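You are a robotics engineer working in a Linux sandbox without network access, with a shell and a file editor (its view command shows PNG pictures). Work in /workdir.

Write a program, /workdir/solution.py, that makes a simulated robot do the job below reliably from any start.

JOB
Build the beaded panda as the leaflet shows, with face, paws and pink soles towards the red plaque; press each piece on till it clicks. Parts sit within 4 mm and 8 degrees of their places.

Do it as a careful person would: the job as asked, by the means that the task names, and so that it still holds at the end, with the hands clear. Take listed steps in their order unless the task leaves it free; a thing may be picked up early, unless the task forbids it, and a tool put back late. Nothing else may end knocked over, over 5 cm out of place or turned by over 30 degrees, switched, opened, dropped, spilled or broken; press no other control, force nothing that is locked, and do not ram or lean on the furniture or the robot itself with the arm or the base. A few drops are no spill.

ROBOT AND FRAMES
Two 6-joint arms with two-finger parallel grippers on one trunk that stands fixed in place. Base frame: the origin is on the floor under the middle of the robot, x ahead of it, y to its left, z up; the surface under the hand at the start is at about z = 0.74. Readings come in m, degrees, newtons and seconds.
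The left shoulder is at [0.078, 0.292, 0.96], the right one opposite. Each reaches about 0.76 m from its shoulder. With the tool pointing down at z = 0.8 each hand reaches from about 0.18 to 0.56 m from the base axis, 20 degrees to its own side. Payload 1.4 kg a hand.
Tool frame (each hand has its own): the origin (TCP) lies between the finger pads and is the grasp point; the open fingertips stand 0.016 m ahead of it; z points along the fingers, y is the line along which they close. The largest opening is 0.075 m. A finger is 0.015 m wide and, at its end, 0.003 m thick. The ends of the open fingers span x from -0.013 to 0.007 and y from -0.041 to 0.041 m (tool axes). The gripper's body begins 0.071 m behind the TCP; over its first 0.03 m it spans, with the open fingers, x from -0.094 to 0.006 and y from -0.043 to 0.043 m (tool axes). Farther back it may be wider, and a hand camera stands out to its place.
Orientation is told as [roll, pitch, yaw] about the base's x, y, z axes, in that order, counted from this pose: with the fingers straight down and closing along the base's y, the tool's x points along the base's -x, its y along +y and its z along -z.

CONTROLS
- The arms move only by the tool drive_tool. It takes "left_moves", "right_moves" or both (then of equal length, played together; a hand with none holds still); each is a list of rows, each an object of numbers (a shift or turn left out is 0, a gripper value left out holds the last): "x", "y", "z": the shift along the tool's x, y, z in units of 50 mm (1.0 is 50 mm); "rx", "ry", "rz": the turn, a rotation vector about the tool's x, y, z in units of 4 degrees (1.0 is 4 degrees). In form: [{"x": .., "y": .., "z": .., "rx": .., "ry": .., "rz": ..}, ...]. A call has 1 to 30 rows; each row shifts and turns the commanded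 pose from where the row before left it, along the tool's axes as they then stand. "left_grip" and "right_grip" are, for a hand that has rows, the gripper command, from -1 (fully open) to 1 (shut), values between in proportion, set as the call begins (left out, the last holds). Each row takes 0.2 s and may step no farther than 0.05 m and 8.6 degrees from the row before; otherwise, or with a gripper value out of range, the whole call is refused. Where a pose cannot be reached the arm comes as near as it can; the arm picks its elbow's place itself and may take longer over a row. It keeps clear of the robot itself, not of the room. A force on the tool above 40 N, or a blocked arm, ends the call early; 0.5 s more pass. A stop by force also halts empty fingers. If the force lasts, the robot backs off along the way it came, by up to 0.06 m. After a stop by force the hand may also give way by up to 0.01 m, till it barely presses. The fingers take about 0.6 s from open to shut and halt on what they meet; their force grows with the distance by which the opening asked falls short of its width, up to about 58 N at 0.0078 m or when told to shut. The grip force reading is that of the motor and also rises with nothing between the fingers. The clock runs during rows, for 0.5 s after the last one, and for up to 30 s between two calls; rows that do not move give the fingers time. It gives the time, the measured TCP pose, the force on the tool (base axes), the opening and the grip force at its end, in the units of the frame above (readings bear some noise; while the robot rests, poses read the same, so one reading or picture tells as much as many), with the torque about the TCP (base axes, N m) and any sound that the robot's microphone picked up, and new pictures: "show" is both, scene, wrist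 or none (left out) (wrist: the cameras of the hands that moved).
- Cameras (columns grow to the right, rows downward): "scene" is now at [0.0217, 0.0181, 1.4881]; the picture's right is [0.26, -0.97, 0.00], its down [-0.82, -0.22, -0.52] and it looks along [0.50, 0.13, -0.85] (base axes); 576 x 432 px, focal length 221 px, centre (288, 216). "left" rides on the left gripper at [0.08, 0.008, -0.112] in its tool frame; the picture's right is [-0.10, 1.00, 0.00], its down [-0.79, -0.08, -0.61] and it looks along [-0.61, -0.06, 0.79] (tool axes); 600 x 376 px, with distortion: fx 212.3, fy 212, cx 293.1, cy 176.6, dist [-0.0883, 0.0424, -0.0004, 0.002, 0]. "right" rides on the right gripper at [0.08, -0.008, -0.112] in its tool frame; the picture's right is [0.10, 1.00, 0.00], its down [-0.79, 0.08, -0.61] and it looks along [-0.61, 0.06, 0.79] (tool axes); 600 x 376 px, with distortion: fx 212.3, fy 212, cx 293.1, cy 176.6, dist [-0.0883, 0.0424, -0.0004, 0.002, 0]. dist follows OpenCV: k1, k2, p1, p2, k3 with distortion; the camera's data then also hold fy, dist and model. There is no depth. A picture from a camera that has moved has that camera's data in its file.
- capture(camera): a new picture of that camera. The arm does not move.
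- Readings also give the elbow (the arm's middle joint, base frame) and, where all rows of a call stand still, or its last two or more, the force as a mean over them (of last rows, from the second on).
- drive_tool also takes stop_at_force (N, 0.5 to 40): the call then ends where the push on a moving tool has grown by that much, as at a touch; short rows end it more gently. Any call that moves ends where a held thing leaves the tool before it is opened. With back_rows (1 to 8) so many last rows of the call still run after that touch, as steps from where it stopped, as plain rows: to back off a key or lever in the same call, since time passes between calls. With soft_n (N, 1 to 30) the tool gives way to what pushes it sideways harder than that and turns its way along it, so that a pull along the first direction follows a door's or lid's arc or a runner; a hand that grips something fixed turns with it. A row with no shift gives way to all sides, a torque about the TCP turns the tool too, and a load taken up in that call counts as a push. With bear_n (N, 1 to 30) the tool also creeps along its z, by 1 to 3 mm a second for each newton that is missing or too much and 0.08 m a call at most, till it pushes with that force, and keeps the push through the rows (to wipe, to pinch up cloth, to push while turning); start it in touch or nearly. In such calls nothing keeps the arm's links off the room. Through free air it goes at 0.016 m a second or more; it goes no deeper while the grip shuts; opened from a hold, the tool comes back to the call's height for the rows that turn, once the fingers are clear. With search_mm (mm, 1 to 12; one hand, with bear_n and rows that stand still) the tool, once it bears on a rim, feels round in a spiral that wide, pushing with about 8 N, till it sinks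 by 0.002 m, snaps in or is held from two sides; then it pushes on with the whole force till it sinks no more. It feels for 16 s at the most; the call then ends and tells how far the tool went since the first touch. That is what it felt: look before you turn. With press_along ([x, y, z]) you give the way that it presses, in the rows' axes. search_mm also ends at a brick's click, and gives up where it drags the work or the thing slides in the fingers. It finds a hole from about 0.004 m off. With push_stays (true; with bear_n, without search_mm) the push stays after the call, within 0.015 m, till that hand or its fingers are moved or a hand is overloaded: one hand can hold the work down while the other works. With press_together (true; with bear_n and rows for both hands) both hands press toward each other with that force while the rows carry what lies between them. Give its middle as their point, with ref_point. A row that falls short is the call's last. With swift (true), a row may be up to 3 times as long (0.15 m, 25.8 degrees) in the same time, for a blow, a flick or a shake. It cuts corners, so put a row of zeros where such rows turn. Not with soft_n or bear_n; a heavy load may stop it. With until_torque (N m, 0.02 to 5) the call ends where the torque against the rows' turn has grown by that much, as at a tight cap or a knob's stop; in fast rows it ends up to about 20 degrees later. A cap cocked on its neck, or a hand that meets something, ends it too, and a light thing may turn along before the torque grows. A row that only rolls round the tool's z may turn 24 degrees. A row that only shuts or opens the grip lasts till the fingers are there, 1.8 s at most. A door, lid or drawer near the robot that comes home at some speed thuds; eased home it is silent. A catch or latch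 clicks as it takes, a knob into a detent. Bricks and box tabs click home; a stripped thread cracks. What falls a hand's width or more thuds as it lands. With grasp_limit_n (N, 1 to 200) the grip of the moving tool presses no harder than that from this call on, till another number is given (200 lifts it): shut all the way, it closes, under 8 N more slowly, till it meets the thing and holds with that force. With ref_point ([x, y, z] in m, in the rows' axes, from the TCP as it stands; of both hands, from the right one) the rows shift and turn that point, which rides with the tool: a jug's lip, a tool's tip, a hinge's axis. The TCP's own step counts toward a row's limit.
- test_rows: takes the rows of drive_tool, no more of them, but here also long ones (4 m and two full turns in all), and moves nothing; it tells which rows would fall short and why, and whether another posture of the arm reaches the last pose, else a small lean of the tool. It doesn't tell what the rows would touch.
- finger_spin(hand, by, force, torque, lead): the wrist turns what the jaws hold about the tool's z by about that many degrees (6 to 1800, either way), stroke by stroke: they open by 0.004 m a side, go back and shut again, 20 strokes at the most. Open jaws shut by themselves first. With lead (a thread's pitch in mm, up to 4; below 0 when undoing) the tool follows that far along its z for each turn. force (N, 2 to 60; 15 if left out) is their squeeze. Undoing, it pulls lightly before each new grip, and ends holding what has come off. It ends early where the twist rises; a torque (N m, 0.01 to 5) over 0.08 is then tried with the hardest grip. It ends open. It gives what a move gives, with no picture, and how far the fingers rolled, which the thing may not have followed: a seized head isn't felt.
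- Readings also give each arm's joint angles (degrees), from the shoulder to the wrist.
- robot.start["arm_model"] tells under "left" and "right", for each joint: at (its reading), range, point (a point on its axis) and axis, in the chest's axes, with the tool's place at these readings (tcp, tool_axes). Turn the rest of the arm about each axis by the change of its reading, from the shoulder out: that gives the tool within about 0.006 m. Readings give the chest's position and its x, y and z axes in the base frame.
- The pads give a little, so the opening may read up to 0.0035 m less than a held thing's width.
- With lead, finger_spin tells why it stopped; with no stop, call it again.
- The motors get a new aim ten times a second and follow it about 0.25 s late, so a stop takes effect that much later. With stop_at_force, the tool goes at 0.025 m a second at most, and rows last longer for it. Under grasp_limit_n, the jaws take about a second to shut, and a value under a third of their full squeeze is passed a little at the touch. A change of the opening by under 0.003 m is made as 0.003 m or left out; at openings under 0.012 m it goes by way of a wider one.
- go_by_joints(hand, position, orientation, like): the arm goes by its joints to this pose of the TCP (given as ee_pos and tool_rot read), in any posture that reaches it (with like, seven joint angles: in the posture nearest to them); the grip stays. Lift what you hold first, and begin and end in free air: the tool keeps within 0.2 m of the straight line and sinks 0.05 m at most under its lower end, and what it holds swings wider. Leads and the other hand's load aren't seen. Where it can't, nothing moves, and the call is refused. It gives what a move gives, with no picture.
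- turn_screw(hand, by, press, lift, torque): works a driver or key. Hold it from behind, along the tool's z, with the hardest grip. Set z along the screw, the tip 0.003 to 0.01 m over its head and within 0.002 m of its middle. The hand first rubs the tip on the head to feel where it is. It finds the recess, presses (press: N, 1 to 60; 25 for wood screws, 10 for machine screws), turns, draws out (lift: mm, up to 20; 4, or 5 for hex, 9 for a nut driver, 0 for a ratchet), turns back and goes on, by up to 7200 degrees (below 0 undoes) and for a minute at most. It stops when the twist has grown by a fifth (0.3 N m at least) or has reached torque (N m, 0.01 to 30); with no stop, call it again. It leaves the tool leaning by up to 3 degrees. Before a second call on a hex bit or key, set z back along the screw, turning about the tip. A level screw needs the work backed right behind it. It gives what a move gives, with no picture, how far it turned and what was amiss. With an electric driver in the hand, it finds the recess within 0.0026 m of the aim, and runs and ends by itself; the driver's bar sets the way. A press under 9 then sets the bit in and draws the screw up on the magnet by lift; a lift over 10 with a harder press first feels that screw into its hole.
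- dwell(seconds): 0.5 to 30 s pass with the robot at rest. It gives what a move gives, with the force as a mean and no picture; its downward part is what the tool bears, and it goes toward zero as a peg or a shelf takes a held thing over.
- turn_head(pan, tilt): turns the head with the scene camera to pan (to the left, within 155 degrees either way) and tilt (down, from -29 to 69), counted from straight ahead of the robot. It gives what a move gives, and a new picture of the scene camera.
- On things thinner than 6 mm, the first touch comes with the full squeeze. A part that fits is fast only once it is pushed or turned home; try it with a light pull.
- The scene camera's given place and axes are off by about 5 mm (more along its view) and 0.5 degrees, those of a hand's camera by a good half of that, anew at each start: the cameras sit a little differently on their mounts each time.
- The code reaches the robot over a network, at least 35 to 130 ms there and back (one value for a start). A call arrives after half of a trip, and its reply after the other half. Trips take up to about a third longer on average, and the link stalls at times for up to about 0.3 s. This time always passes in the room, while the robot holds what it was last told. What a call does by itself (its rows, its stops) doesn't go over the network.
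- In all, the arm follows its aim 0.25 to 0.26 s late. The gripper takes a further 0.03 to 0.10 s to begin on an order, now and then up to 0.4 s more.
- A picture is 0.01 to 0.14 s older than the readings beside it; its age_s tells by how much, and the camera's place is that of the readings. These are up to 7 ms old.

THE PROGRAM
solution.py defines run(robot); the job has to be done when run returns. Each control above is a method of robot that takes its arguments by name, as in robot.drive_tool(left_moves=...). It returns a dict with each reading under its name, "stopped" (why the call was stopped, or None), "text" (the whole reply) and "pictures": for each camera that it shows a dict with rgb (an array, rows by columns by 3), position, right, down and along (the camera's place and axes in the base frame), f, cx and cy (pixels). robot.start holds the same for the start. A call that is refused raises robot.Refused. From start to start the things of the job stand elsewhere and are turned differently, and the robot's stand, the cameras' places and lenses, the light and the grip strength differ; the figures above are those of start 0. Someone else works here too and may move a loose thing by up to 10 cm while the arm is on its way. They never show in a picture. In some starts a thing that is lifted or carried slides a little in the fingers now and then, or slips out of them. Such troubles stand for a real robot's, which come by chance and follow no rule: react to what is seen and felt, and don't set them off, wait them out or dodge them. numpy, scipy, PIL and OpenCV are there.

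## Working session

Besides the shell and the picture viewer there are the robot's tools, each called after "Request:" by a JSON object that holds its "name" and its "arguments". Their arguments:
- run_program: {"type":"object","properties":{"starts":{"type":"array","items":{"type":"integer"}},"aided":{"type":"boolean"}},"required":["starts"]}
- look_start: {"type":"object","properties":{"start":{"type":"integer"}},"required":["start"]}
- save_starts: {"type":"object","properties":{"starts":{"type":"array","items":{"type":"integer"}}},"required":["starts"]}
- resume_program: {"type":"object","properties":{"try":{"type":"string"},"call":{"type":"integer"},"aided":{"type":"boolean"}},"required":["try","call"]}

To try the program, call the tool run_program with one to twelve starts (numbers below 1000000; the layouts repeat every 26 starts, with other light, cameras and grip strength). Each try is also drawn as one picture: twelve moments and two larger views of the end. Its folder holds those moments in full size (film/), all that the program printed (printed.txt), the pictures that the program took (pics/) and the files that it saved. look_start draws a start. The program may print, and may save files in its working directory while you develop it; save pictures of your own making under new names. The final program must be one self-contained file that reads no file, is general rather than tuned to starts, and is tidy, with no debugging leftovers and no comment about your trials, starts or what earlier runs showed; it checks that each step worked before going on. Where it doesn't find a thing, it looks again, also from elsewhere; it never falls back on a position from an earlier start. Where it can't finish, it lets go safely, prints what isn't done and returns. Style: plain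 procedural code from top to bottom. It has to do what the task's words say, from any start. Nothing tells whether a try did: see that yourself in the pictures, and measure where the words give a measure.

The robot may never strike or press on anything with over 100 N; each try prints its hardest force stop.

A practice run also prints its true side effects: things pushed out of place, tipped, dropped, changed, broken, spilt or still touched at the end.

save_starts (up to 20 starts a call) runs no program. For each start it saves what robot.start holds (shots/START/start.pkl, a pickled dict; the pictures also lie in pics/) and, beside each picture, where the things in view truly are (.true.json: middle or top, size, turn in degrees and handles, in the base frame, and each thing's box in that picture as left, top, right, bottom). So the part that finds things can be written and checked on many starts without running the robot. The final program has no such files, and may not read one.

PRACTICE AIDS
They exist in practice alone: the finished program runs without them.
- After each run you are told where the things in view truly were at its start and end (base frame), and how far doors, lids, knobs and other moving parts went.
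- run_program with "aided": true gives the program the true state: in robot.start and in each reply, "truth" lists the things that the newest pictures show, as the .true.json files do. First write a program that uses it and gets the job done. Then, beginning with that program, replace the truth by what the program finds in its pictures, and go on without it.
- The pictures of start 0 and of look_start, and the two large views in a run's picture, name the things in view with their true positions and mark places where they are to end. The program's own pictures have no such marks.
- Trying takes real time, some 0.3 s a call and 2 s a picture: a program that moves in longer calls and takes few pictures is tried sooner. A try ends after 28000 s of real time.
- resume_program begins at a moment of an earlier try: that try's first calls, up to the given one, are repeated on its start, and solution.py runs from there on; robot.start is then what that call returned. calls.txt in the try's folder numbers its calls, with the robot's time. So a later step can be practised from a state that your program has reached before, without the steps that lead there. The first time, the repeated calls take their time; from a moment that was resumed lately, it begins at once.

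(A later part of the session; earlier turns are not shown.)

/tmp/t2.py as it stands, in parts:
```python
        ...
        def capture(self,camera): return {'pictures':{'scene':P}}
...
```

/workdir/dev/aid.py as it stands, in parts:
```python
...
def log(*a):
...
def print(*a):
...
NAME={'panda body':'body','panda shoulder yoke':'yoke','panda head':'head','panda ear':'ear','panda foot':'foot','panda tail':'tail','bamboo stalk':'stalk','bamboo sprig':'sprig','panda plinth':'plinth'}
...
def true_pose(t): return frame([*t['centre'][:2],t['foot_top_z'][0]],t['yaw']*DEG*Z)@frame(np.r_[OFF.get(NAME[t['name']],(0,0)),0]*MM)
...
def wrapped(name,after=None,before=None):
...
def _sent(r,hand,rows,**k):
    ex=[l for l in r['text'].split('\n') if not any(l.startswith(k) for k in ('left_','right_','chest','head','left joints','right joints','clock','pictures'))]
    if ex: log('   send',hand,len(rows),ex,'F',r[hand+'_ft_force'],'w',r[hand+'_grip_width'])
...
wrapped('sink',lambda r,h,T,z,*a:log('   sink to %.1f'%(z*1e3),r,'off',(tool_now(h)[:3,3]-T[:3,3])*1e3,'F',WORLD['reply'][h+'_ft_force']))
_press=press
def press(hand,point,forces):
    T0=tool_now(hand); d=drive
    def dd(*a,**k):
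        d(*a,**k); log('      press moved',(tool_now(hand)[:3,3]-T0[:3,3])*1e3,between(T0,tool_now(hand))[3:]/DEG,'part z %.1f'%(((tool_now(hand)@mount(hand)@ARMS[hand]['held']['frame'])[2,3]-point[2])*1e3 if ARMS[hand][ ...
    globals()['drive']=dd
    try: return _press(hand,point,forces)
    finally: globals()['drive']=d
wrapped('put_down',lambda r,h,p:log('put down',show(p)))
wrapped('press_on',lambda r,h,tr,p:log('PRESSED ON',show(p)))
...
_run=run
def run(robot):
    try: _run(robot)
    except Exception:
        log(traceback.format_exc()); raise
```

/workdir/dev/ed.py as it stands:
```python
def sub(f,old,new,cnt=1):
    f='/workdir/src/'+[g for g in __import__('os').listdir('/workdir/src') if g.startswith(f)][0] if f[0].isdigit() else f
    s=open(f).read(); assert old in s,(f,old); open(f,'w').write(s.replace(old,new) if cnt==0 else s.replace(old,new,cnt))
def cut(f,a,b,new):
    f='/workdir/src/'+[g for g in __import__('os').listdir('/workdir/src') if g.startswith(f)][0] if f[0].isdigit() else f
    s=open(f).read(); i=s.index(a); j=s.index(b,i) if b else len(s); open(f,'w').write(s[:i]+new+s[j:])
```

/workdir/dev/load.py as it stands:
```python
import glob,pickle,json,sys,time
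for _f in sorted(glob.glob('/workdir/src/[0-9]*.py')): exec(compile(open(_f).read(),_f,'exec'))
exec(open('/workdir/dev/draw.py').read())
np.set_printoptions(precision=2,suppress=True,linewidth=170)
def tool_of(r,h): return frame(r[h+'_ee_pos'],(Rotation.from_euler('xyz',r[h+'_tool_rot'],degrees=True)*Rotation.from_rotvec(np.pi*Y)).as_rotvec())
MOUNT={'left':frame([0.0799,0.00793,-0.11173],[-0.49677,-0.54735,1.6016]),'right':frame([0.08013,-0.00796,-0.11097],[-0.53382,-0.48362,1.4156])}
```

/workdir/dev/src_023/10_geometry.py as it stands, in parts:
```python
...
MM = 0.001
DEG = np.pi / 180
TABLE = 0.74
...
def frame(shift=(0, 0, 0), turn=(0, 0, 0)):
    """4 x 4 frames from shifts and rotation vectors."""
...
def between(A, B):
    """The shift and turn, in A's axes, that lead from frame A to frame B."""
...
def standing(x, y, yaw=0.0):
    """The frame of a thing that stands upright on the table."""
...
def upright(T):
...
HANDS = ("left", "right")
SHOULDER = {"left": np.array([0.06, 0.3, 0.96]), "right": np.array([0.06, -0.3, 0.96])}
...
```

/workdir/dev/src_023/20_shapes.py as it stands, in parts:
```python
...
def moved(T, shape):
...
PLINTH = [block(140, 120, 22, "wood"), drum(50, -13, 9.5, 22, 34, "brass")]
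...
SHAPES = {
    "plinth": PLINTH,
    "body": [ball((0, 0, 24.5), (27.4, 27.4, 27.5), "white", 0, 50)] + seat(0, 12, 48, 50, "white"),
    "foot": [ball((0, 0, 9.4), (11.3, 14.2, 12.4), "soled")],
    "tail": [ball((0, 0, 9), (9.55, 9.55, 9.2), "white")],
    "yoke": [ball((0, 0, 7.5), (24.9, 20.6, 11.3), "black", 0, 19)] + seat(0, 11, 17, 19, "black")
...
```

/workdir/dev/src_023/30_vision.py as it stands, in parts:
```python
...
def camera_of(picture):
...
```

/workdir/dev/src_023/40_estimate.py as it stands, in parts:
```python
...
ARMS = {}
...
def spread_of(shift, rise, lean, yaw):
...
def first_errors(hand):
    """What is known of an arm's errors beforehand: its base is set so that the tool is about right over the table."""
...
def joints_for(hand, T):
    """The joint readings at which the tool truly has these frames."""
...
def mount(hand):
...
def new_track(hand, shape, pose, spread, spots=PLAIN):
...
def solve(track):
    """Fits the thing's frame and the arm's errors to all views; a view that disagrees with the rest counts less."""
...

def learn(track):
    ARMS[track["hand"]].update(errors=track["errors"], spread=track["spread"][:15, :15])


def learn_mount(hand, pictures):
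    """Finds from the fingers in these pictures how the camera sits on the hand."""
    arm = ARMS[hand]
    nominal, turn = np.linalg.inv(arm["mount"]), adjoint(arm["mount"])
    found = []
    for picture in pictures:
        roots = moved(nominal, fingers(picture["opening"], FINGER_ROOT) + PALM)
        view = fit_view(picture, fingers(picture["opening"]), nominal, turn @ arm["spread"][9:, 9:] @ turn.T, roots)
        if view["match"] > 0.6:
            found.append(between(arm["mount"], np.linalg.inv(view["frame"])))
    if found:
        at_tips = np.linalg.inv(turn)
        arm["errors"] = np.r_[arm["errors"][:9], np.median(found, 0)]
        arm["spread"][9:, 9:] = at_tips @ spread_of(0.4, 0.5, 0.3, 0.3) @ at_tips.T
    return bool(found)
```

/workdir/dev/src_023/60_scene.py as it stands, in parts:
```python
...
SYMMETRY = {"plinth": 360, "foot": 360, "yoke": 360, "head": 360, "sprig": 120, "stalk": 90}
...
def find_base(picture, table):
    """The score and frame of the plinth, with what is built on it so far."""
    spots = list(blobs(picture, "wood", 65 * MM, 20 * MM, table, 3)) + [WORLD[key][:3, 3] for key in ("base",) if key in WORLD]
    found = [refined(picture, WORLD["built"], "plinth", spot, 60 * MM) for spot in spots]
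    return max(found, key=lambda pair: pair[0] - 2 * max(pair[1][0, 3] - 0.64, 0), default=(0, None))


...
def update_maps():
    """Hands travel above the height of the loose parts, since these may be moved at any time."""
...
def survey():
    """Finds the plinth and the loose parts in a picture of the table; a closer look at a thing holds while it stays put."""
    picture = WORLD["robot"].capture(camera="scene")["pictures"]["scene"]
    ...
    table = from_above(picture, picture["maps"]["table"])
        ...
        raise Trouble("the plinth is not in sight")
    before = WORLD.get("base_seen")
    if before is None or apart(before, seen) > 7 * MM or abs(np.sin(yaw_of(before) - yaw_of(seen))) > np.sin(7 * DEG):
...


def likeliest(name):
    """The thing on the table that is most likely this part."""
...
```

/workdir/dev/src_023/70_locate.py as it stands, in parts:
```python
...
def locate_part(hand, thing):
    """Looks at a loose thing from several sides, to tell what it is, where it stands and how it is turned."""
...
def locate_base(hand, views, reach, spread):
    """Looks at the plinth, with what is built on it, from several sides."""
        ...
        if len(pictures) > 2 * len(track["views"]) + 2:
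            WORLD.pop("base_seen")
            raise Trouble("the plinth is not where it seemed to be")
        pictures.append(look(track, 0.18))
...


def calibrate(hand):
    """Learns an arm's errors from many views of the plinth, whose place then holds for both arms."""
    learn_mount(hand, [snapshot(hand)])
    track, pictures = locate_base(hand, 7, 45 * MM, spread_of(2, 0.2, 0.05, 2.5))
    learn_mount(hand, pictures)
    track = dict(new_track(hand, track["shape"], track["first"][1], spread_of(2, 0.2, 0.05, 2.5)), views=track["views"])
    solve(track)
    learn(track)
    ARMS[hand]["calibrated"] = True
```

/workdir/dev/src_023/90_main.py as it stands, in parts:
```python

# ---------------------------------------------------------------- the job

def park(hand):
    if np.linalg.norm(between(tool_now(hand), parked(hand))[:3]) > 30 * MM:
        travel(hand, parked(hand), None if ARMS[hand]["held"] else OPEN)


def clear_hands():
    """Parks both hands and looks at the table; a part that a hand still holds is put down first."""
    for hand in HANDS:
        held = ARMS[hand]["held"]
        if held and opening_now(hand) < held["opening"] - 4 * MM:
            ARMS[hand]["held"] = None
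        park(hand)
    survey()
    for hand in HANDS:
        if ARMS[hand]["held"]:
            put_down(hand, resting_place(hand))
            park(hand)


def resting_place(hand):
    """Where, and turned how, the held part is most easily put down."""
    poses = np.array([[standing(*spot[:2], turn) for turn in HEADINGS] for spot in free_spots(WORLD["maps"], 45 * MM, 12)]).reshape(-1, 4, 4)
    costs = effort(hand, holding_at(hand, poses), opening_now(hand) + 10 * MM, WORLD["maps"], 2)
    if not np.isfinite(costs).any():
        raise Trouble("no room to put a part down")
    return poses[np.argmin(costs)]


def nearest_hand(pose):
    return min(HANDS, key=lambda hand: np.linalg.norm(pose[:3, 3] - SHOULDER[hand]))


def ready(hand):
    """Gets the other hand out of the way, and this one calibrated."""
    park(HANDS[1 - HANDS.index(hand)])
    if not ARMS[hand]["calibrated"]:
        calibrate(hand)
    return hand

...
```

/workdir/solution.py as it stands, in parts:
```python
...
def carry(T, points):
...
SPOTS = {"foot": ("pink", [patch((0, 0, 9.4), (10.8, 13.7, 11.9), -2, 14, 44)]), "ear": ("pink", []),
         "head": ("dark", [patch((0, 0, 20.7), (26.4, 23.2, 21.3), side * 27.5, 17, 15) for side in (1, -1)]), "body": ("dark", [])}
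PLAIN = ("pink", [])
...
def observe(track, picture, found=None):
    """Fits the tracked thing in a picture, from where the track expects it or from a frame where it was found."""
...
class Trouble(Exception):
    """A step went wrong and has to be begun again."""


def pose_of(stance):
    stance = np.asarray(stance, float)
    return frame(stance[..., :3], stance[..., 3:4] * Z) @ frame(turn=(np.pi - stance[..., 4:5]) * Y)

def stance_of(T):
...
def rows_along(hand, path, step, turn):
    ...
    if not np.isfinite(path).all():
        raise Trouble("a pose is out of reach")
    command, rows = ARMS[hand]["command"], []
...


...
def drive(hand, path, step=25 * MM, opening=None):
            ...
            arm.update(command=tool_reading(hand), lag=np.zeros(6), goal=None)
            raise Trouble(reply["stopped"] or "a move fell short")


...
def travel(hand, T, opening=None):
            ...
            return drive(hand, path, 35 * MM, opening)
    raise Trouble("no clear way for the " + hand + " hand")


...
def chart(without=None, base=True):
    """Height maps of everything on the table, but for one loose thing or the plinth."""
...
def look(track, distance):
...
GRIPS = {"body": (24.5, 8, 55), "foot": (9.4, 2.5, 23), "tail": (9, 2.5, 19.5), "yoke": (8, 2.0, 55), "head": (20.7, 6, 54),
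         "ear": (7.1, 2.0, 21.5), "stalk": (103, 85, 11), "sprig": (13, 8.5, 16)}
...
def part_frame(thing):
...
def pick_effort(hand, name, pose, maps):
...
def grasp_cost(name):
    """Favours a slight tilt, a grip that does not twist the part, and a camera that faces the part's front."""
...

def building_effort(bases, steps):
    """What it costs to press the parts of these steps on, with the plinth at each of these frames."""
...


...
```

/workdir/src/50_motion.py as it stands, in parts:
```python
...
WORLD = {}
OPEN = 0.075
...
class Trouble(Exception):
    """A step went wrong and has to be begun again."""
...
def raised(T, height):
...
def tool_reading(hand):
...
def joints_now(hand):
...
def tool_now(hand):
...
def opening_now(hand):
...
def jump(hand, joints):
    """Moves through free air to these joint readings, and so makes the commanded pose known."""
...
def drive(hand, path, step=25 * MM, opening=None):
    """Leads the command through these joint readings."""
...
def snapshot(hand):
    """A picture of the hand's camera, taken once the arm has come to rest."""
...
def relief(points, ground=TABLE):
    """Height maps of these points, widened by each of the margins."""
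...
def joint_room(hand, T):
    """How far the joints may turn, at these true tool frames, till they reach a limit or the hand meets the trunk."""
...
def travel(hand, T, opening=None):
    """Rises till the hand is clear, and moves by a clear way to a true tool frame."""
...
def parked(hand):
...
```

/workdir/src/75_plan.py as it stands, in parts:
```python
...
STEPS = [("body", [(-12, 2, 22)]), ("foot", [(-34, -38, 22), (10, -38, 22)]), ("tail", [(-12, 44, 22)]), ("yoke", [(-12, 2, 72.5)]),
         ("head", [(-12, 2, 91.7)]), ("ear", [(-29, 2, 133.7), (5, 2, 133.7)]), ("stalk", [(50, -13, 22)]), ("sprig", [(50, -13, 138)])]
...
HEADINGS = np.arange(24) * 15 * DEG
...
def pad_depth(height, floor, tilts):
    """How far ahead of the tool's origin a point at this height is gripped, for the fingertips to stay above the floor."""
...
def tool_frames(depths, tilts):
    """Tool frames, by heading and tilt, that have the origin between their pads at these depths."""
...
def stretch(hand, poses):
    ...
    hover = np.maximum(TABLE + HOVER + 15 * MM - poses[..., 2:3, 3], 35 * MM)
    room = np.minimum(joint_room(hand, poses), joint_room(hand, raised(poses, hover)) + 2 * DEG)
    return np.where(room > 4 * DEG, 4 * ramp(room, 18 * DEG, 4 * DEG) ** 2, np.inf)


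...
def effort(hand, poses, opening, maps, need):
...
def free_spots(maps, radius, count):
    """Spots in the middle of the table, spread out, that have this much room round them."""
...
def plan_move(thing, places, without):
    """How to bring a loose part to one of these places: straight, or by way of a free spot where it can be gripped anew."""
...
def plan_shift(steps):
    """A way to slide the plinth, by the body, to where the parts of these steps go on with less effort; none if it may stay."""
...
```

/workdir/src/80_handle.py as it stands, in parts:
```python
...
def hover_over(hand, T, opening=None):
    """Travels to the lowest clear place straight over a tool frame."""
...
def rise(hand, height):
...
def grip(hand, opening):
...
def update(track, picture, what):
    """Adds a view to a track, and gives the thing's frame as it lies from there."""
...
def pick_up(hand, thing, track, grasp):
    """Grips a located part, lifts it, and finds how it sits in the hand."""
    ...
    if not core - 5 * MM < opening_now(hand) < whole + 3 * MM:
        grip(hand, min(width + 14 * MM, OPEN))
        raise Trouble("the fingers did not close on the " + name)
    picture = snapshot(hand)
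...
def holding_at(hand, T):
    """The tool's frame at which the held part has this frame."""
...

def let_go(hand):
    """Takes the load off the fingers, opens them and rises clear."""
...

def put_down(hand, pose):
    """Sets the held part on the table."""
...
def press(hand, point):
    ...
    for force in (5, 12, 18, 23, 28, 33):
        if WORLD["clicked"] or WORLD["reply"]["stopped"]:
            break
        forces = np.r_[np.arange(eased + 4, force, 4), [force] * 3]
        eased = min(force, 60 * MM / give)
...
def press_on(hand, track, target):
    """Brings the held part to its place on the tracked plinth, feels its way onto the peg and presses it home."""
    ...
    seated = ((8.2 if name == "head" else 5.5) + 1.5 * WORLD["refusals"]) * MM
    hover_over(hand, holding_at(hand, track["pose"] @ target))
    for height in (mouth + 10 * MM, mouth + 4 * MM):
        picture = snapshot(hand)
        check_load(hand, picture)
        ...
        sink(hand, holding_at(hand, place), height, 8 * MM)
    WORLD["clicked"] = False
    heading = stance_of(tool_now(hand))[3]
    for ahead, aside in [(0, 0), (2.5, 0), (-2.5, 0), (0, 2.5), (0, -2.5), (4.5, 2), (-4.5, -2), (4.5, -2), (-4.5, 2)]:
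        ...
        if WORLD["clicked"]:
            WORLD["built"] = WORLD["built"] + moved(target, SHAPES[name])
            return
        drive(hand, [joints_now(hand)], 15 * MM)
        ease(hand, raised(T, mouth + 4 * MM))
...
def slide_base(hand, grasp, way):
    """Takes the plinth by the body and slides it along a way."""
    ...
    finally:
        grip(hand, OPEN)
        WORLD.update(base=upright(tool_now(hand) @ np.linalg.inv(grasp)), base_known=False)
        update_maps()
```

```bash
cd /workdir; cat > /tmp/ed3.py <<'E'
exec(open('dev/ed.py').read())
cut('80','def let_go(hand):','def put_down','''def release(hand, opening):
    """Takes the load off the fingers and opens them."""
    for _ in range(3):
        try:
            drive(hand, [joints_now(hand)], 15 * MM)
            return grip(hand, opening)
        except Trouble as trouble:
            print(trouble)


def let_go(hand):
    release(hand, min(opening_now(hand) + 10 * MM, OPEN))
    ARMS[hand]["held"] = None
    rise(hand, 30 * MM)


''')
sub('80','''            WORLD["built"] = WORLD["built"] + moved(target, SHAPES[name])
            return
''','''            return
''')
sub('80','''        grip(hand, OPEN)
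        WORLD.update(base=upright(tool_now(hand) @ np.linalg.inv(grasp)), base_known=False)
''','''        WORLD.update(base=upright(tool_now(hand) @ np.linalg.inv(grasp)), base_known=False)
        release(hand, OPEN)
''')
sub('80','''        grip(hand, min(width + 14 * MM, OPEN))
        raise''','''        release(hand, min(width + 14 * MM, OPEN))
        raise''')
sub('80','''    WORLD["clicked"] = False
    heading''','''    heading''')
sub('80','''    hover_over(hand, holding_at(hand, track["pose"] @ target))
''','''    hover_over(hand, holding_at(hand, track["pose"] @ target))
    WORLD["clicked"] = False
''')
sub('60','''    return max(found, key=lambda pair: pair[0] - 2 * max(pair[1][0, 3] - 0.64, 0), default=(0, None))''',
'''    found = [(score, pose) for score, pose in found if pose[0, 3] < 0.71]
    return max(found, key=lambda pair: pair[0] - 2 * max(pair[1][0, 3] - 0.64, 0), default=(0, None))''')
cut('70','def calibrate(hand):',None,'''def calibrate(hand):
    """Learns an arm's errors from many views of the plinth, whose place then holds for both arms."""
    arm, seen = ARMS[hand], WORLD["base_seen"]
    arm.update(first_errors(hand), failures=arm["failures"] + 1)
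    learn_mount(hand, [snapshot(hand)])
    track, pictures = locate_base(hand, 7, 45 * MM, spread_of(2, 0.2, 0.05, 2.5))
    park(hand)
    survey()
    if WORLD["base_seen"] is not seen:
        raise Trouble("the plinth has been moved")
    learn_mount(hand, pictures)
    track = dict(new_track(hand, track["shape"], track["first"][1], spread_of(2, 0.2, 0.05, 2.5)), views=track["views"])
    solve(track)
    arm.update(errors=track["errors"], spread=track["spread"][:15, :15], calibrated=True, failures=0)
''')
cut('40','def learn(track):','def learn_mount','')
sub('70','''            WORLD.pop("base_seen")
''','''            WORLD["base_seen"] = None
''')
sub('60','before = WORLD.get("base_seen")','before = WORLD["base_seen"]')
s=open('src/50_motion.py').read()
s+='''

def park(hand):
    """Takes a hand out of the scene camera's way; where the maps show no way, it folds up first and then swings aside."""
    if np.linalg.norm(between(tool_now(hand), parked(hand))[:3]) < 30 * MM:
        return
    try:
        travel(hand, parked(hand), None if ARMS[hand]["held"] else OPEN)
    except Trouble as trouble:
        print(trouble)
        if WORLD["reply"]["stopped"] or ARMS[hand]["held"]:
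            raise
        start, goal = joints_now(hand), joints_for(hand, parked(hand))
        high = np.where([1, 0, 0, 0, 1, 1], start, joints_for(hand, raised(parked(hand), 0.1)))
        drive(hand, list(np.linspace(start, high, 6)) + list(np.linspace(high, goal, 6)), 15 * MM)
'''
open('src/50_motion.py','w').write(s)
open('src/90_main.py','w').write('''

# ---------------------------------------------------------------- the job
# WORLD["steps"] lists what is still to be built, each step with its open places.

def usable_hands():
    """A hand that can't be calibrated is left out, as long as the other one can."""
    return [hand for hand in HANDS if ARMS[hand]["failures"] < 3] or HANDS


def nearest_hand(pose):
    return min(usable_hands(), key=lambda hand: np.linalg.norm(pose[:3, 3] - SHOULDER[hand]))


def ready(hand):
    """Tells whether a hand is calibrated; if it is not, that is done instead."""
    WORLD["hand"] = hand
    if ARMS[hand]["calibrated"]:
        return True
    calibrate(hand)
    return False


def resting_place(hand):
    """Where, and turned how, the held part is most easily put down."""
    poses = np.array([[standing(*spot[:2], turn) for turn in HEADINGS] for spot in free_spots(WORLD["maps"], 45 * MM, 12)]).reshape(-1, 4, 4)
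    costs = effort(hand, holding_at(hand, poses), opening_now(hand) + 10 * MM, WORLD["maps"], 2)
    if not np.isfinite(costs).any():
        raise Trouble("no room to put a part down")
    return poses[np.argmin(costs)]


def clear_hands():
    """Parks both hands and looks at the table; a part that a hand still holds is then put down."""
    for hand in HANDS:
        if ARMS[hand]["held"] and opening_now(hand) < 1 * MM:
            ARMS[hand]["held"] = None
        park(hand)
    survey()
    for hand in HANDS:
        if ARMS[hand]["held"]:
            put_down(hand, resting_place(hand))
            park(hand)


def fasten(hand, track, place, target):
    """Presses the held part on, and ticks its place off once it has clicked."""
    name, places = WORLD["steps"][0]
    WORLD["clicked"] = False
    try:
        press_on(hand, track, target)
    finally:
        if WORLD["clicked"]:
            rest = [other for other in places if other != place]
            WORLD.update(steps=[(name, rest)] * bool(rest) + WORLD["steps"][1:], built=WORLD["built"] + moved(target, SHAPES[name]),
                         refusals=0, moves=0, troubles=0)
            update_maps()
            let_go(hand)


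def add_part(name, places):
    """Takes a part one move nearer to one of these places."""
    thing = likeliest(name)
    if thing is None:
        raise Trouble("no " + name + " in sight")
    plan = plan_move(dict(thing, name=name), places, thing)
    hand = plan["hand"] if np.isfinite(plan["cost"]) else nearest_hand(thing["pose"])
    if not ready(hand):
        return
    base = locate_base(hand, 2, 20 * MM, spread_of(3, 1, 0.2, 2))[0]
    track = locate_part(hand, thing)
    if thing["name"] != name:
        return
    plan = plan_move(thing, places, thing)
    if not np.isfinite(plan["cost"]):
        thing["misses"] += 1
        raise Trouble("no way to move the " + name)
    if plan["hand"] != hand:
        return
    pick_up(hand, thing, track, plan["grasp"])
    if plan["place"] is None:
        put_down(hand, plan["target"])
    else:
        fasten(hand, base, plan["place"], plan["target"])


def next_move():
    """Does the next thing that the job needs: finds the plinth, slides it to where the hands get at it, or moves a part."""
    name, places = WORLD["steps"][0]
    if not WORLD["base_known"]:
        hand = nearest_hand(WORLD["base"])
        if ready(hand):
            locate_base(hand, 2, 25 * MM, spread_of(5, 1, 0.2, 4))
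        return
    shift = plan_shift(WORLD["steps"][:3]) if name in ("foot", "tail") else None
    if shift is None:
        add_part(name, places)
    elif ready(shift["hand"]):
        slide_base(shift["hand"], shift["grasp"], shift["way"])


def begin(robot):
    WORLD.update(robot=robot, reply=robot.start, clicked=False, things=[], built=PLINTH, base_seen=None, steps=STEPS, hand=HANDS[0],
                 refusals=0, moves=0, troubles=0, airways=relief(np.zeros((0, 3)), TABLE + 0.15))
    for hand in HANDS:
        ARMS[hand] = dict(first_errors(hand), mount=np.linalg.inv(tool_reading(hand)) @ camera_of(robot.start["pictures"][hand]),
                          held=None, calibrated=False, failures=0)
        jump(hand, joints_for(hand, parked(hand)))
    robot.turn_head(pan=10, tilt=57)


def run(robot):
    begin(robot)
    while WORLD["steps"] and WORLD["moves"] < 30:
        WORLD["moves"] += 1
        try:
            clear_hands()
            next_move()
        except (Trouble, robot.Refused) as trouble:
            print(trouble)
            WORLD["troubles"] += 1
            if WORLD["troubles"] % 5 == 0:
                ARMS[WORLD["hand"]]["calibrated"] = False
    for _ in range(4):
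        try:
            clear_hands()
            break
        except (Trouble, robot.Refused) as trouble:
            print(trouble)
    print("Not done: " + ", ".join(name for name, _ in WORLD["steps"]) if WORLD["steps"] else "The panda is built.")
''')
sub('75','''    room = np.minimum(joint_room(hand, poses), joint_room(hand, raised(poses, hover)) + 2 * DEG)
    return np.where(room > 4 * DEG,''','''    room = np.minimum(joint_room(hand, poses), joint_room(hand, raised(poses, hover)) + 2 * DEG)
    return np.where((room > 4 * DEG) & (hand in usable_hands()),''')
# aid
s=open('dev/aid.py').read()
i=s.index('_press=press'); j=s.index("wrapped('put_down'")
s=s[:i]+'''_press=press
def press(hand,point):
    T0=tool_now(hand); d=drive
    def dd(*a,**k):
        d(*a,**k); log('      press moved',(tool_now(hand)[:3,3]-T0[:3,3])*1e3,between(T0,tool_now(hand))[3:]/DEG,'part z %.1f'%(((tool_now(hand)@mount(hand)@ARMS[hand]['held']['frame'])[2,3]-point[2])*1e3 if ARMS[hand]['held'] else 0),'F',WORLD['reply'][hand+'_ft_force'],WORLD['clicked'])
    globals()['drive']=dd
    try: return _press(hand,point)
    finally: globals()['drive']=d
'''+s[j:]
s=s.replace("'right joints','clock','pictures'))]","'right joints','clock','pictures','stops so far'))]")
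s=s.replace('''    try: _run(robot)
''','''    try:
        _run(robot); verdict(robot)
''')
s+='''def verdict(robot):
    tr=robot.capture(camera='scene').get('truth')
    if not tr: return
    B=[true_pose(t) for t in tr if t['name']=='panda plinth']
    if not B: return log('RESULT no plinth')
    out=[];ok=True
    for name,places in STEPS:
        for p in places:
            c=[(between(B[0]@frame(np.array(p)*MM),true_pose(t)),t) for t in tr if NAME.get(t['name'])==name]
            if not c: out.append(name+' unseen'); continue
            d,t=min(c,key=lambda e:np.linalg.norm(e[0][:3])); sym=SYMMETRY.get(name,1) if name!='stalk' else 1; yaw=(d[5]/DEG+sym/2)%sym-sym/2
            good=np.linalg.norm(d[:3])<3.5*MM and abs(yaw)<8; ok&=good
            out.append('%s%s %.1f/%.0f'%('' if good else 'BAD ',name,np.linalg.norm(d[:3])*1e3,yaw))
    log('RESULT','ok' if ok else 'FAIL',' '.join(out))
'''
open('dev/aid.py','w').write(s)
E
python /tmp/ed3.py; OMP_NUM_THREADS=1 python -c "exec(open('dev/load.py').read())"; python -m pyflakes --version
```

```text
python3.13: No module named pyflakes
```

```bash
cd /workdir; cat > /tmp/ed4.py <<'E'
exec(open('dev/ed.py').read())
sub('50','''    """A step went wrong and has to be begun again."""
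''','''    """A step went wrong and has to be begun again."""


class NoWay(Trouble):
    """The arm can't move as it should."""
''')
sub('50','raise Trouble("a pose is out of reach")','raise NoWay("a pose is out of reach")')
sub('50','raise Trouble(reply["stopped"] or "a move fell short")','raise Trouble(reply["stopped"]) if reply["stopped"] else NoWay("a move fell short")')
sub('50','raise Trouble("no clear way for','raise NoWay("no clear way for')
sub('50','''    except Trouble as trouble:
        print(trouble)
        if WORLD["reply"]["stopped"] or ARMS[hand]["held"]:
            raise
''','''    except NoWay:
''')
sub('80','''        if WORLD["clicked"] or WORLD["reply"]["stopped"]:
            break
''','''        if WORLD["clicked"]:
            break
''')
sub('80','''        except Trouble as trouble:
            print(trouble)
            break
''','''        except NoWay:
            eased = 0
''')
sub('75','def building_effort','''def plan_righting(thing):
    """How to turn a toppled part as near upright as one grip allows: the hand leans one way to take it, the other to put it down."""
    name, pose, maps = thing["name"], thing["pose"], chart(thing)
    height, _, width = np.array(GRIPS[name]) * MM
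    leans = np.arange(-40, 46, 5) * DEG
    frames = tool_frames(np.full(len(leans), pad_depth(min(height, width / 2), 2 * MM, leans).max()), leans)
    picks = frame(carry(pose, height * Z), np.arctan2(pose[1, 2], pose[0, 2]) * Z) @ frames
    sits = np.linalg.inv(picks) @ pose
    left = np.arccos((frames[0] @ sits[:, :, None])[..., 2, 2].clip(-1, 1))
    skew = np.sin(HEADINGS)[:, None] ** 2 * (10 if name in ("body", "tail", "ear", "head") else 100)
    plans = [{"cost": np.inf}]
    for hand in HANDS:
        pick = effort(hand, picks, min(width + 14 * MM, OPEN), maps, 2) + skew
        for spot in free_spots(maps, 60 * MM, 8):
            there = effort(hand, frame(spot + width / 2 * Z) @ frames, width + 12 * MM, maps, 2)
            # A part that needs a second turn is put down so that the hand can lean the other way there.
            puts = np.where(left[..., None] > 15 * DEG, (there + there[:, ::-1].clip(max=12)).T, there.T)
            costs = (pick[:, :, None] + 20 * np.abs(left - WORLD.get("goal", 0)))[..., None] + puts
            heading, lean, second, turn = np.unravel_index(np.argmin(costs), costs.shape)
            target = frames[turn, second] @ sits[heading, lean]
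            lowest = min(carry(target, piece)[:, 2].min() for piece, _ in SHAPES[name])
            plans.append({"cost": costs.min(), "hand": hand, "grasp": np.linalg.inv(sits[heading, lean]), "place": None,
                          "target": frame(spot - lowest * Z) @ target})
    return min(plans, key=lambda plan: plan["cost"])


def building_effort''')
E
python /tmp/ed4.py; cat > dev/e5.py <<'E'

import os
START=int(os.getcwd().split('start')[-1])
def tn(name,T):
    c=[t for t in WORLD['reply'].get('truth',[])+WORLD['robot'].capture(camera='scene')['truth'] if NAME.get(t['name'])==name]
    return min(c,key=lambda t:np.hypot(*(np.array(t['centre'][:2])-T[:2,3]))) if c else None
def tumble(name):
    clear_hands(); thing=likeliest(name)
    if thing is None: return
    picks={h:pick_effort(h,name,part_frame(thing),chart(thing))+grasp_cost(name) for h in HANDS}
    hand=min(HANDS,key=lambda h:picks[h].min()+1.5*(not ARMS[h]['calibrated']))
    if not ready(hand): return tumble(name)
    track=locate_part(hand,thing)
    if thing['name']!=name: return log('X wrong kind')
    pose=track['pose']; mid=GRIPS[name][0]*MM*Z
    t=tn(name,pose); bias=carry(pose,mid)-carry(true_pose(t),mid)
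    pose=pose@frame(turn=(START%4*45*DEG)*Z)@frame(mid,1*DEG*Y)@frame(-mid)@frame(turn=-(START%4*45*DEG)*Z)
    WORLD['things']=[o for o in WORLD['things'] if o is not thing]
    for goal in ((45,120,180,95,10) if START%2 else (75,150,65,0)):
        WORLD['goal']=goal*DEG; thing=dict(thing,pose=pose)
        _u=usable_hands; globals()['usable_hands']=lambda:[hand]
        plan=plan_righting(thing); globals()['usable_hands']=_u
        if not np.isfinite(plan['cost']): return log('X no plan',name,goal)
        WORLD['things'].append(thing); update_maps()
        tr=new_track(hand,SHAPES[name],pose,spread_of(3,3,6,6),SPOTS.get(name,PLAIN))
        for v in range(2):
            tr['views'].append(observe(tr,look(tr,0.14))); solve(tr)
        pick_up(hand,thing,tr,plan['grasp'])
        put_down(hand,plan['target']); P=plan['target']; WORLD['things'].pop()
        tilts=[]
        for s in (0.5,4,10):
            WORLD['robot'].dwell(seconds=s); snapshot(hand); t=tn(name,P); tilts.append(t and t['tilt'])
        if t is None: return log('X lost',name)
        c=np.array(t['centre'])+bias; moved_=(c-carry(P,mid))*1e3
        az=np.arctan2(P[1,2],P[0,2]); want=np.arccos(P[2,2])
        log('X',name,'goal',goal,'put at %.0f'%(want/DEG),'rest',tilts,'moved along/across',np.round(carry(frame(turn=-az*Z),moved_)),'leans',stance_of(pose@plan['grasp'])[3:]/DEG,stance_of(P@plan['grasp'])[3:]/DEG)
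        side=np.array([-np.sin(az),np.cos(az),0]); R=frame(turn=side*(max(t['tilt'],1)*DEG-want))@frame(turn=Rotation.from_matrix(P[:3,:3]).as_rotvec())
        pts=np.vstack([p for p,_ in SHAPES[name]]); box=(pts.max(0)+pts.min(0))/2
        pose=frame(c-carry(R,box))@R
        WORLD['things'].append(dict(thing,pose=pose)); update_maps()
        tr=new_track(hand,SHAPES[name],pose,spread_of(6,6,10,10))
        for v in range(5):
            S=look(tr,0.13); tr['views'].append({'joints':S['joints']})
        pickle.dump(dict(name=name,pose=pose,t=WORLD['reply']['clock'],truth=tn(name,pose)),CASES); CASES.flush()
        WORLD['things'].pop()
def run(robot):
    global CASES
    CASES=open('cases.pkl','wb')
    begin(robot)
    names=['body','ear','tail','head','foot','sprig','yoke']
    k=(START//2)%3
    for name in (names[:3],names[3:6],['yoke','ear','tail'])[k]:
        try: tumble(name)
        except Trouble as e:
            log('X trouble',name,e)
        except Exception: log('X',traceback.format_exc())
    clear_hands()
E
cat src/*.py dev/aid.py dev/e5.py > solution.py; OMP_NUM_THREADS=1 python -c "exec(open('dev/load.py').read())"
```

```text
(no output)
```

Request:
{"name": "run_program", "arguments": {"starts": [6,7,8,9,10,11,13,14], "aided": true}}

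```text
start 6: the program ran to its end; ended at 864 s after 586 calls; force stops 0; side effects: none; picture: runs/029_start6/film.png
truly, at the start (base frame, m): panda plinth middle [0.561, 0.109, 0.757], turned -94.0 degrees; panda body middle [0.364, 0.296, 0.769], turned -135.0 degrees; panda shoulder yoke middle [0.412, 0.08, 0.753], turned 127.0 degrees; panda head middle [0.551, 0.386, 0.765], turned -74.0 degrees; panda ear middle [0.435, -0.177, 0.749], turned 156.0 degrees; panda foot middle [0.605, 0.256, 0.751], turned 100.0 degrees; panda ear middle [0.407, -0.007, 0.749], turned 31.0 degrees; panda foot middle [0.301, -0.06, 0.751], turned -7.0 degrees; panda tail middle [0.422, 0.202, 0.749], turned 145.0 degrees; bamboo stalk middle [0.47, -0.105, 0.808], turned -62.0 degrees; bamboo sprig middle [0.56, -0.017, 0.753], turned 30.0 degrees; stalk holder middle [0.47, -0.105, 0.755], turned -62.0 degrees; sample sign middle [0.715, 0.398, 0.757], turned -84.0 degrees
truly, at the end (base frame, m): panda plinth middle [0.561, 0.109, 0.757], turned -94.0 degrees; panda body middle [0.335, 0.029, 0.769], turned 179.0 degrees; panda shoulder yoke middle [0.412, 0.078, 0.753], turned 124.0 degrees; panda head middle [0.551, 0.386, 0.765], turned -74.0 degrees; panda ear middle [0.435, -0.177, 0.749], turned 156.0 degrees; panda foot middle [0.605, 0.256, 0.751], turned 100.0 degrees; panda ear middle [0.407, -0.007, 0.749], turned 31.0 degrees; panda foot middle [0.301, -0.06, 0.751], turned -7.0 degrees; panda tail middle [0.357, 0.2, 0.749], turned -73.0 degrees; bamboo stalk middle [0.47, -0.105, 0.808], turned -62.0 degrees; bamboo sprig middle [0.56, -0.017, 0.753], turned 30.0 degrees

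start 7: the program ran to its end; ended at 1504 s after 1050 calls; force stops 0; side effects: none; picture: runs/029_start7/film.png
truly, at the start (base frame, m): panda plinth middle [0.509, 0.072, 0.757], turned 86.0 degrees; panda body middle [0.446, 0.226, 0.769], turned -19.0 degrees; panda shoulder yoke middle [0.329, -0.121, 0.753], turned -56.0 degrees; panda head middle [0.3, 0.227, 0.765], turned 95.0 degrees; panda ear middle [0.369, -0.233, 0.749], turned -178.0 degrees; panda foot middle [0.34, 0.095, 0.751], turned 8.0 degrees; panda ear middle [0.293, -0.035, 0.749], turned 32.0 degrees; panda foot middle [0.417, -0.035, 0.751], turned -83.0 degrees; panda tail middle [0.416, 0.142, 0.749], turned -174.0 degrees; bamboo stalk middle [0.458, -0.138, 0.808], turned -56.0 degrees; bamboo sprig middle [0.539, -0.108, 0.753], turned -6.0 degrees; stalk holder middle [0.458, -0.138, 0.755], turned -56.0 degrees
truly, at the end (base frame, m): panda plinth middle [0.509, 0.072, 0.757], turned 86.0 degrees; panda body middle [0.425, 0.259, 0.769], turned 89.0 degrees; panda shoulder yoke middle [0.329, -0.121, 0.753], turned -56.0 degrees; panda head middle [0.3, 0.227, 0.765], turned 95.0 degrees; panda ear middle [0.369, -0.233, 0.749], turned -178.0 degrees; panda foot middle [0.339, 0.095, 0.751], turned 8.0 degrees; panda ear middle [0.394, 0.037, 0.749], turned -41.0 degrees; panda foot middle [0.417, -0.035, 0.751], turned -83.0 degrees; panda tail middle [0.38, 0.139, 0.75], turned -157.0 degrees; bamboo stalk middle [0.458, -0.138, 0.808], turned -56.0 degrees; bamboo sprig middle [0.539, -0.108, 0.753], turned -6.0 degrees

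start 8: the program ran to its end; ended at 869 s after 594 calls; force stops 0; side effects: none; picture: runs/029_start8/film.png
truly, at the start (base frame, m): panda plinth middle [0.489, 0.223, 0.757], turned -102.0 degrees; panda body middle [0.346, 0.36, 0.769], turned -32.0 degrees; panda shoulder yoke middle [0.466, 0.05, 0.753], turned 155.0 degrees; panda head middle [0.363, 0.266, 0.765], turned 118.0 degrees; panda ear middle [0.498, -0.059, 0.749], turned -24.0 degrees; panda foot middle [0.316, 0.194, 0.751], turned 82.0 degrees; panda ear middle [0.589, 0.335, 0.749], turned 25.0 degrees; panda foot middle [0.531, 0.385, 0.751], turned -30.0 degrees; panda tail middle [0.38, 0.198, 0.749], turned 112.0 degrees; bamboo stalk middle [0.436, -0.043, 0.808], turned -90.0 degrees; bamboo sprig middle [0.58, 0.046, 0.753], turned -111.0 degrees; stalk holder middle [0.436, -0.043, 0.755], turned -90.0 degrees
truly, at the end (base frame, m): panda plinth middle [0.489, 0.223, 0.757], turned -102.0 degrees; panda body middle [0.346, 0.36, 0.769], turned -32.0 degrees; panda shoulder yoke middle [0.466, 0.05, 0.753], turned 155.0 degrees; panda head middle [0.364, 0.108, 0.757], turned 55.0 degrees; panda foot middle [0.316, 0.194, 0.751], turned 82.0 degrees; panda foot middle [0.331, 0.074, 0.75], turned -20.0 degrees; bamboo stalk middle [0.436, -0.043, 0.808], turned -90.0 degrees; bamboo sprig middle [0.332, -0.001, 0.746], turned 166.0 degrees

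start 9: the program ran to its end; ended at 1320 s after 875 calls; force stops 0; side effects: none; picture: runs/029_start9/film.png
truly, at the start (base frame, m): panda plinth middle [0.533, 0.168, 0.757], turned -89.0 degrees; panda body middle [0.423, 0.36, 0.769], turned 161.0 degrees; panda shoulder yoke middle [0.291, -0.105, 0.753], turned 63.0 degrees; panda head middle [0.29, 0.246, 0.765], turned -68.0 degrees; panda ear middle [0.427, 0.009, 0.749], turned -5.0 degrees; panda foot middle [0.289, 0.138, 0.751], turned -155.0 degrees; panda ear middle [0.498, -0.041, 0.749], turned 145.0 degrees; panda foot middle [0.415, 0.063, 0.751], turned -16.0 degrees; panda tail middle [0.302, 0.064, 0.749], turned 106.0 degrees; bamboo stalk middle [0.515, -0.168, 0.808], turned -105.0 degrees; bamboo sprig middle [0.53, 0.038, 0.753], turned 108.0 degrees; stalk holder middle [0.515, -0.168, 0.755], turned -105.0 degrees
truly, at the end (base frame, m): panda plinth middle [0.533, 0.168, 0.757], turned -89.0 degrees; panda body middle [0.423, 0.36, 0.769], turned 161.0 degrees; panda shoulder yoke middle [0.291, -0.105, 0.753], turned 63.0 degrees; panda head middle [0.322, 0.2, 0.757], turned -25.0 degrees; panda foot middle [0.405, 0.145, 0.752], turned -151.0 degrees; panda ear middle [0.498, -0.041, 0.749], turned 145.0 degrees; panda foot middle [0.434, 0.048, 0.751], turned -16.0 degrees; panda tail middle [0.302, 0.064, 0.749], turned 106.0 degrees; bamboo stalk middle [0.515, -0.168, 0.808], turned -105.0 degrees; bamboo sprig middle [0.328, -0.021, 0.753], turned -166.0 degrees

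start 10: the program ran to its end; ended at 693 s after 486 calls; force stops 0; side effects: none; picture: runs/029_start10/film.png
truly, at the start (base frame, m): panda plinth middle [0.549, 0.205, 0.757], turned 94.0 degrees; panda body middle [0.511, 0.507, 0.769], turned -175.0 degrees; panda shoulder yoke middle [0.409, 0.129, 0.753], turned -38.0 degrees; panda head middle [0.558, 0.394, 0.765], turned -176.0 degrees; panda ear middle [0.446, 0.257, 0.749], turned -33.0 degrees; panda foot middle [0.509, 0.315, 0.751], turned 55.0 degrees; panda ear middle [0.482, -0.153, 0.749], turned -48.0 degrees; panda foot middle [0.673, 0.283, 0.751], turned -124.0 degrees; panda tail middle [0.653, 0.194, 0.749], turned 101.0 degrees; bamboo stalk middle [0.604, 0.076, 0.808], turned -73.0 degrees; bamboo sprig middle [0.464, 0.022, 0.753], turned 136.0 degrees; stalk holder middle [0.604, 0.076, 0.755], turned -73.0 degrees
truly, at the end (base frame, m): panda plinth middle [0.55, 0.205, 0.757], turned 94.0 degrees; panda body middle [0.511, 0.507, 0.769], turned -175.0 degrees; panda shoulder yoke middle [0.336, 0.032, 0.753], turned -37.0 degrees; panda head middle [0.558, 0.394, 0.765], turned -176.0 degrees; panda ear middle [0.447, 0.258, 0.749], turned -33.0 degrees; panda foot middle [0.509, 0.315, 0.751], turned 55.0 degrees; panda ear middle [0.482, -0.153, 0.749], turned -48.0 degrees; panda foot middle [0.673, 0.283, 0.751], turned -124.0 degrees; panda tail middle [0.396, -0.084, 0.749], turned 170.0 degrees; bamboo stalk middle [0.604, 0.076, 0.808], turned -73.0 degrees; bamboo sprig middle [0.464, 0.022, 0.753], turned 136.0 degrees

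start 11: the program ran to its end; ended at 786 s after 533 calls; force stops 0; side effects: none; picture: runs/029_start11/film.png
truly, at the start (base frame, m): panda plinth middle [0.448, 0.06, 0.757], turned 100.0 degrees; panda body middle [0.371, 0.194, 0.769], turned -89.0 degrees; panda shoulder yoke middle [0.582, -0.145, 0.753], turned 93.0 degrees; panda head middle [0.499, 0.232, 0.765], turned -59.0 degrees; panda ear middle [0.407, -0.212, 0.749], turned -38.0 degrees; panda foot middle [0.561, 0.305, 0.751], turned 76.0 degrees; panda ear middle [0.597, 0.058, 0.749], turned 62.0 degrees; panda foot middle [0.408, -0.094, 0.751], turned 169.0 degrees; panda tail middle [0.541, -0.316, 0.749], turned 34.0 degrees; bamboo stalk middle [0.474, -0.123, 0.808], turned -87.0 degrees; bamboo sprig middle [0.613, -0.252, 0.753], turned -12.0 degrees; stalk holder middle [0.474, -0.123, 0.755], turned -87.0 degrees
truly, at the end (base frame, m): panda plinth middle [0.448, 0.06, 0.757], turned 100.0 degrees; panda body middle [0.371, 0.194, 0.769], turned -89.0 degrees; panda shoulder yoke middle [0.498, -0.374, 0.753], turned 84.0 degrees; panda head middle [0.499, 0.232, 0.765], turned -59.0 degrees; panda ear middle [0.407, -0.212, 0.749], turned -38.0 degrees; panda foot middle [0.561, 0.305, 0.751], turned 76.0 degrees; panda ear middle [0.597, 0.058, 0.749], turned 62.0 degrees; panda foot middle [0.408, -0.094, 0.751], turned 169.0 degrees; panda tail middle [0.591, -0.073, 0.749], turned 124.0 degrees; bamboo stalk middle [0.474, -0.123, 0.808], turned -87.0 degrees; bamboo sprig middle [0.613, -0.252, 0.753], turned -12.0 degrees

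start 13: the program ran to its end; ended at 1171 s after 784 calls; force stops 0; side effects: none; picture: runs/029_start13/film.png
truly, at the start (base frame, m): panda plinth middle [0.59, 0.099, 0.757], turned -175.0 degrees; panda body middle [0.405, 0.197, 0.769], turned -140.0 degrees; panda shoulder yoke middle [0.305, 0.13, 0.753], turned -167.0 degrees; panda head middle [0.446, 0.1, 0.765], turned -85.0 degrees; panda ear middle [0.579, -0.197, 0.749], turned -111.0 degrees; panda foot middle [0.524, -0.063, 0.751], turned -74.0 degrees; panda ear middle [0.45, -0.192, 0.749], turned 42.0 degrees; panda foot middle [0.42, -0.14, 0.751], turned -41.0 degrees; panda tail middle [0.556, 0.266, 0.749], turned -91.0 degrees; bamboo stalk middle [0.613, -0.128, 0.808], turned -81.0 degrees; bamboo sprig middle [0.366, -0.04, 0.753], turned -160.0 degrees
truly, at the end (base frame, m): panda plinth middle [0.59, 0.099, 0.757], turned -175.0 degrees; panda body middle [0.381, 0.21, 0.772], turned -63.0 degrees; panda shoulder yoke middle [0.305, 0.13, 0.753], turned -167.0 degrees; panda head middle [0.446, 0.1, 0.765], turned -85.0 degrees; panda ear middle [0.579, -0.197, 0.749], turned -111.0 degrees; panda foot middle [0.524, -0.063, 0.751], turned -74.0 degrees; panda ear middle [0.46, -0.004, 0.749], turned -31.0 degrees; panda foot middle [0.42, -0.14, 0.751], turned -41.0 degrees; panda tail middle [0.434, 0.325, 0.749], turned -48.0 degrees; bamboo stalk middle [0.613, -0.128, 0.808], turned -81.0 degrees; bamboo sprig middle [0.366, -0.04, 0.753], turned -160.0 degrees
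solution.py:1839: RuntimeWarning: invalid value encountered in arccos
  az=np.arctan2(P[1,2],P[0,2]); want=np.arccos(P[2,2])
solution.py:394: RuntimeWarning: invalid value encountered in cast
  cv2.fillConvexPoly(mask, cv2.convexHull((uv.clip(-3000, 3000) * 8).astype(np.int32)), 1, cv2.LINE_4, 3)
solution.py:1022: RuntimeWarning: Mean of empty slice.
  things += [old for old in WORLD["things"] if picture["hidden"][mask_of(picture, shape_of(old), 0)].mean() > 0.25
  ret = ret.dtype.type(ret / rcount)

start 14: the program ran to its end; ended at 1291 s after 839 calls; force stops 0; side effects: none; picture: runs/029_start14/film.png
truly, at the start (base frame, m): panda plinth middle [0.452, 0.019, 0.757], turned -135.0 degrees; panda body middle [0.536, 0.284, 0.769], turned 81.0 degrees; panda shoulder yoke middle [0.359, -0.261, 0.753], turned -1.0 degrees; panda head middle [0.424, 0.272, 0.765], turned -53.0 degrees; panda ear middle [0.626, 0.149, 0.749], turned -80.0 degrees; panda foot middle [0.249, -0.034, 0.751], turned 17.0 degrees; panda ear middle [0.595, -0.013, 0.749], turned 63.0 degrees; panda foot middle [0.329, -0.11, 0.751], turned -140.0 degrees; panda tail middle [0.521, -0.121, 0.749], turned -135.0 degrees; bamboo stalk middle [0.408, -0.171, 0.808], turned -71.0 degrees; bamboo sprig middle [0.299, 0.032, 0.753], turned -80.0 degrees; stalk holder middle [0.408, -0.171, 0.755], turned -71.0 degrees
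truly, at the end (base frame, m): panda plinth middle [0.452, 0.019, 0.757], turned -135.0 degrees; panda body middle [0.536, 0.284, 0.769], turned 81.0 degrees; panda shoulder yoke middle [0.359, -0.261, 0.753], turned -1.0 degrees; panda head middle [0.36, 0.148, 0.769], turned -49.0 degrees; panda foot middle [0.249, -0.034, 0.751], turned 17.0 degrees; panda ear middle [0.595, -0.013, 0.749], turned 63.0 degrees; panda foot middle [0.332, -0.08, 0.751], turned 130.0 degrees; panda tail middle [0.521, -0.121, 0.749], turned -135.0 degrees; bamboo stalk middle [0.408, -0.171, 0.808], turned -71.0 degrees; bamboo sprig middle [0.418, 0.254, 0.753], turned -28.0 degrees; stalk holder middle [0.408, -0.171, 0.755], turned -71.0 degrees
solution.py:1839: RuntimeWarning: invalid value encountered in arccos
  az=np.arctan2(P[1,2],P[0,2]); want=np.arccos(P[2,2])
solution.py:394: RuntimeWarning: invalid value encountered in cast
  cv2.fillConvexPoly(mask, cv2.convexHull((uv.clip(-3000, 3000) * 8).astype(np.int32)), 1, cv2.LINE_4, 3)
solution.py:1022: RuntimeWarning: Mean of empty slice.
  things += [old for old in WORLD["things"] if picture["hidden"][mask_of(picture, shape_of(old), 0)].mean() > 0.25
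  ret = ret.dtype.type(ret / rcount)
```

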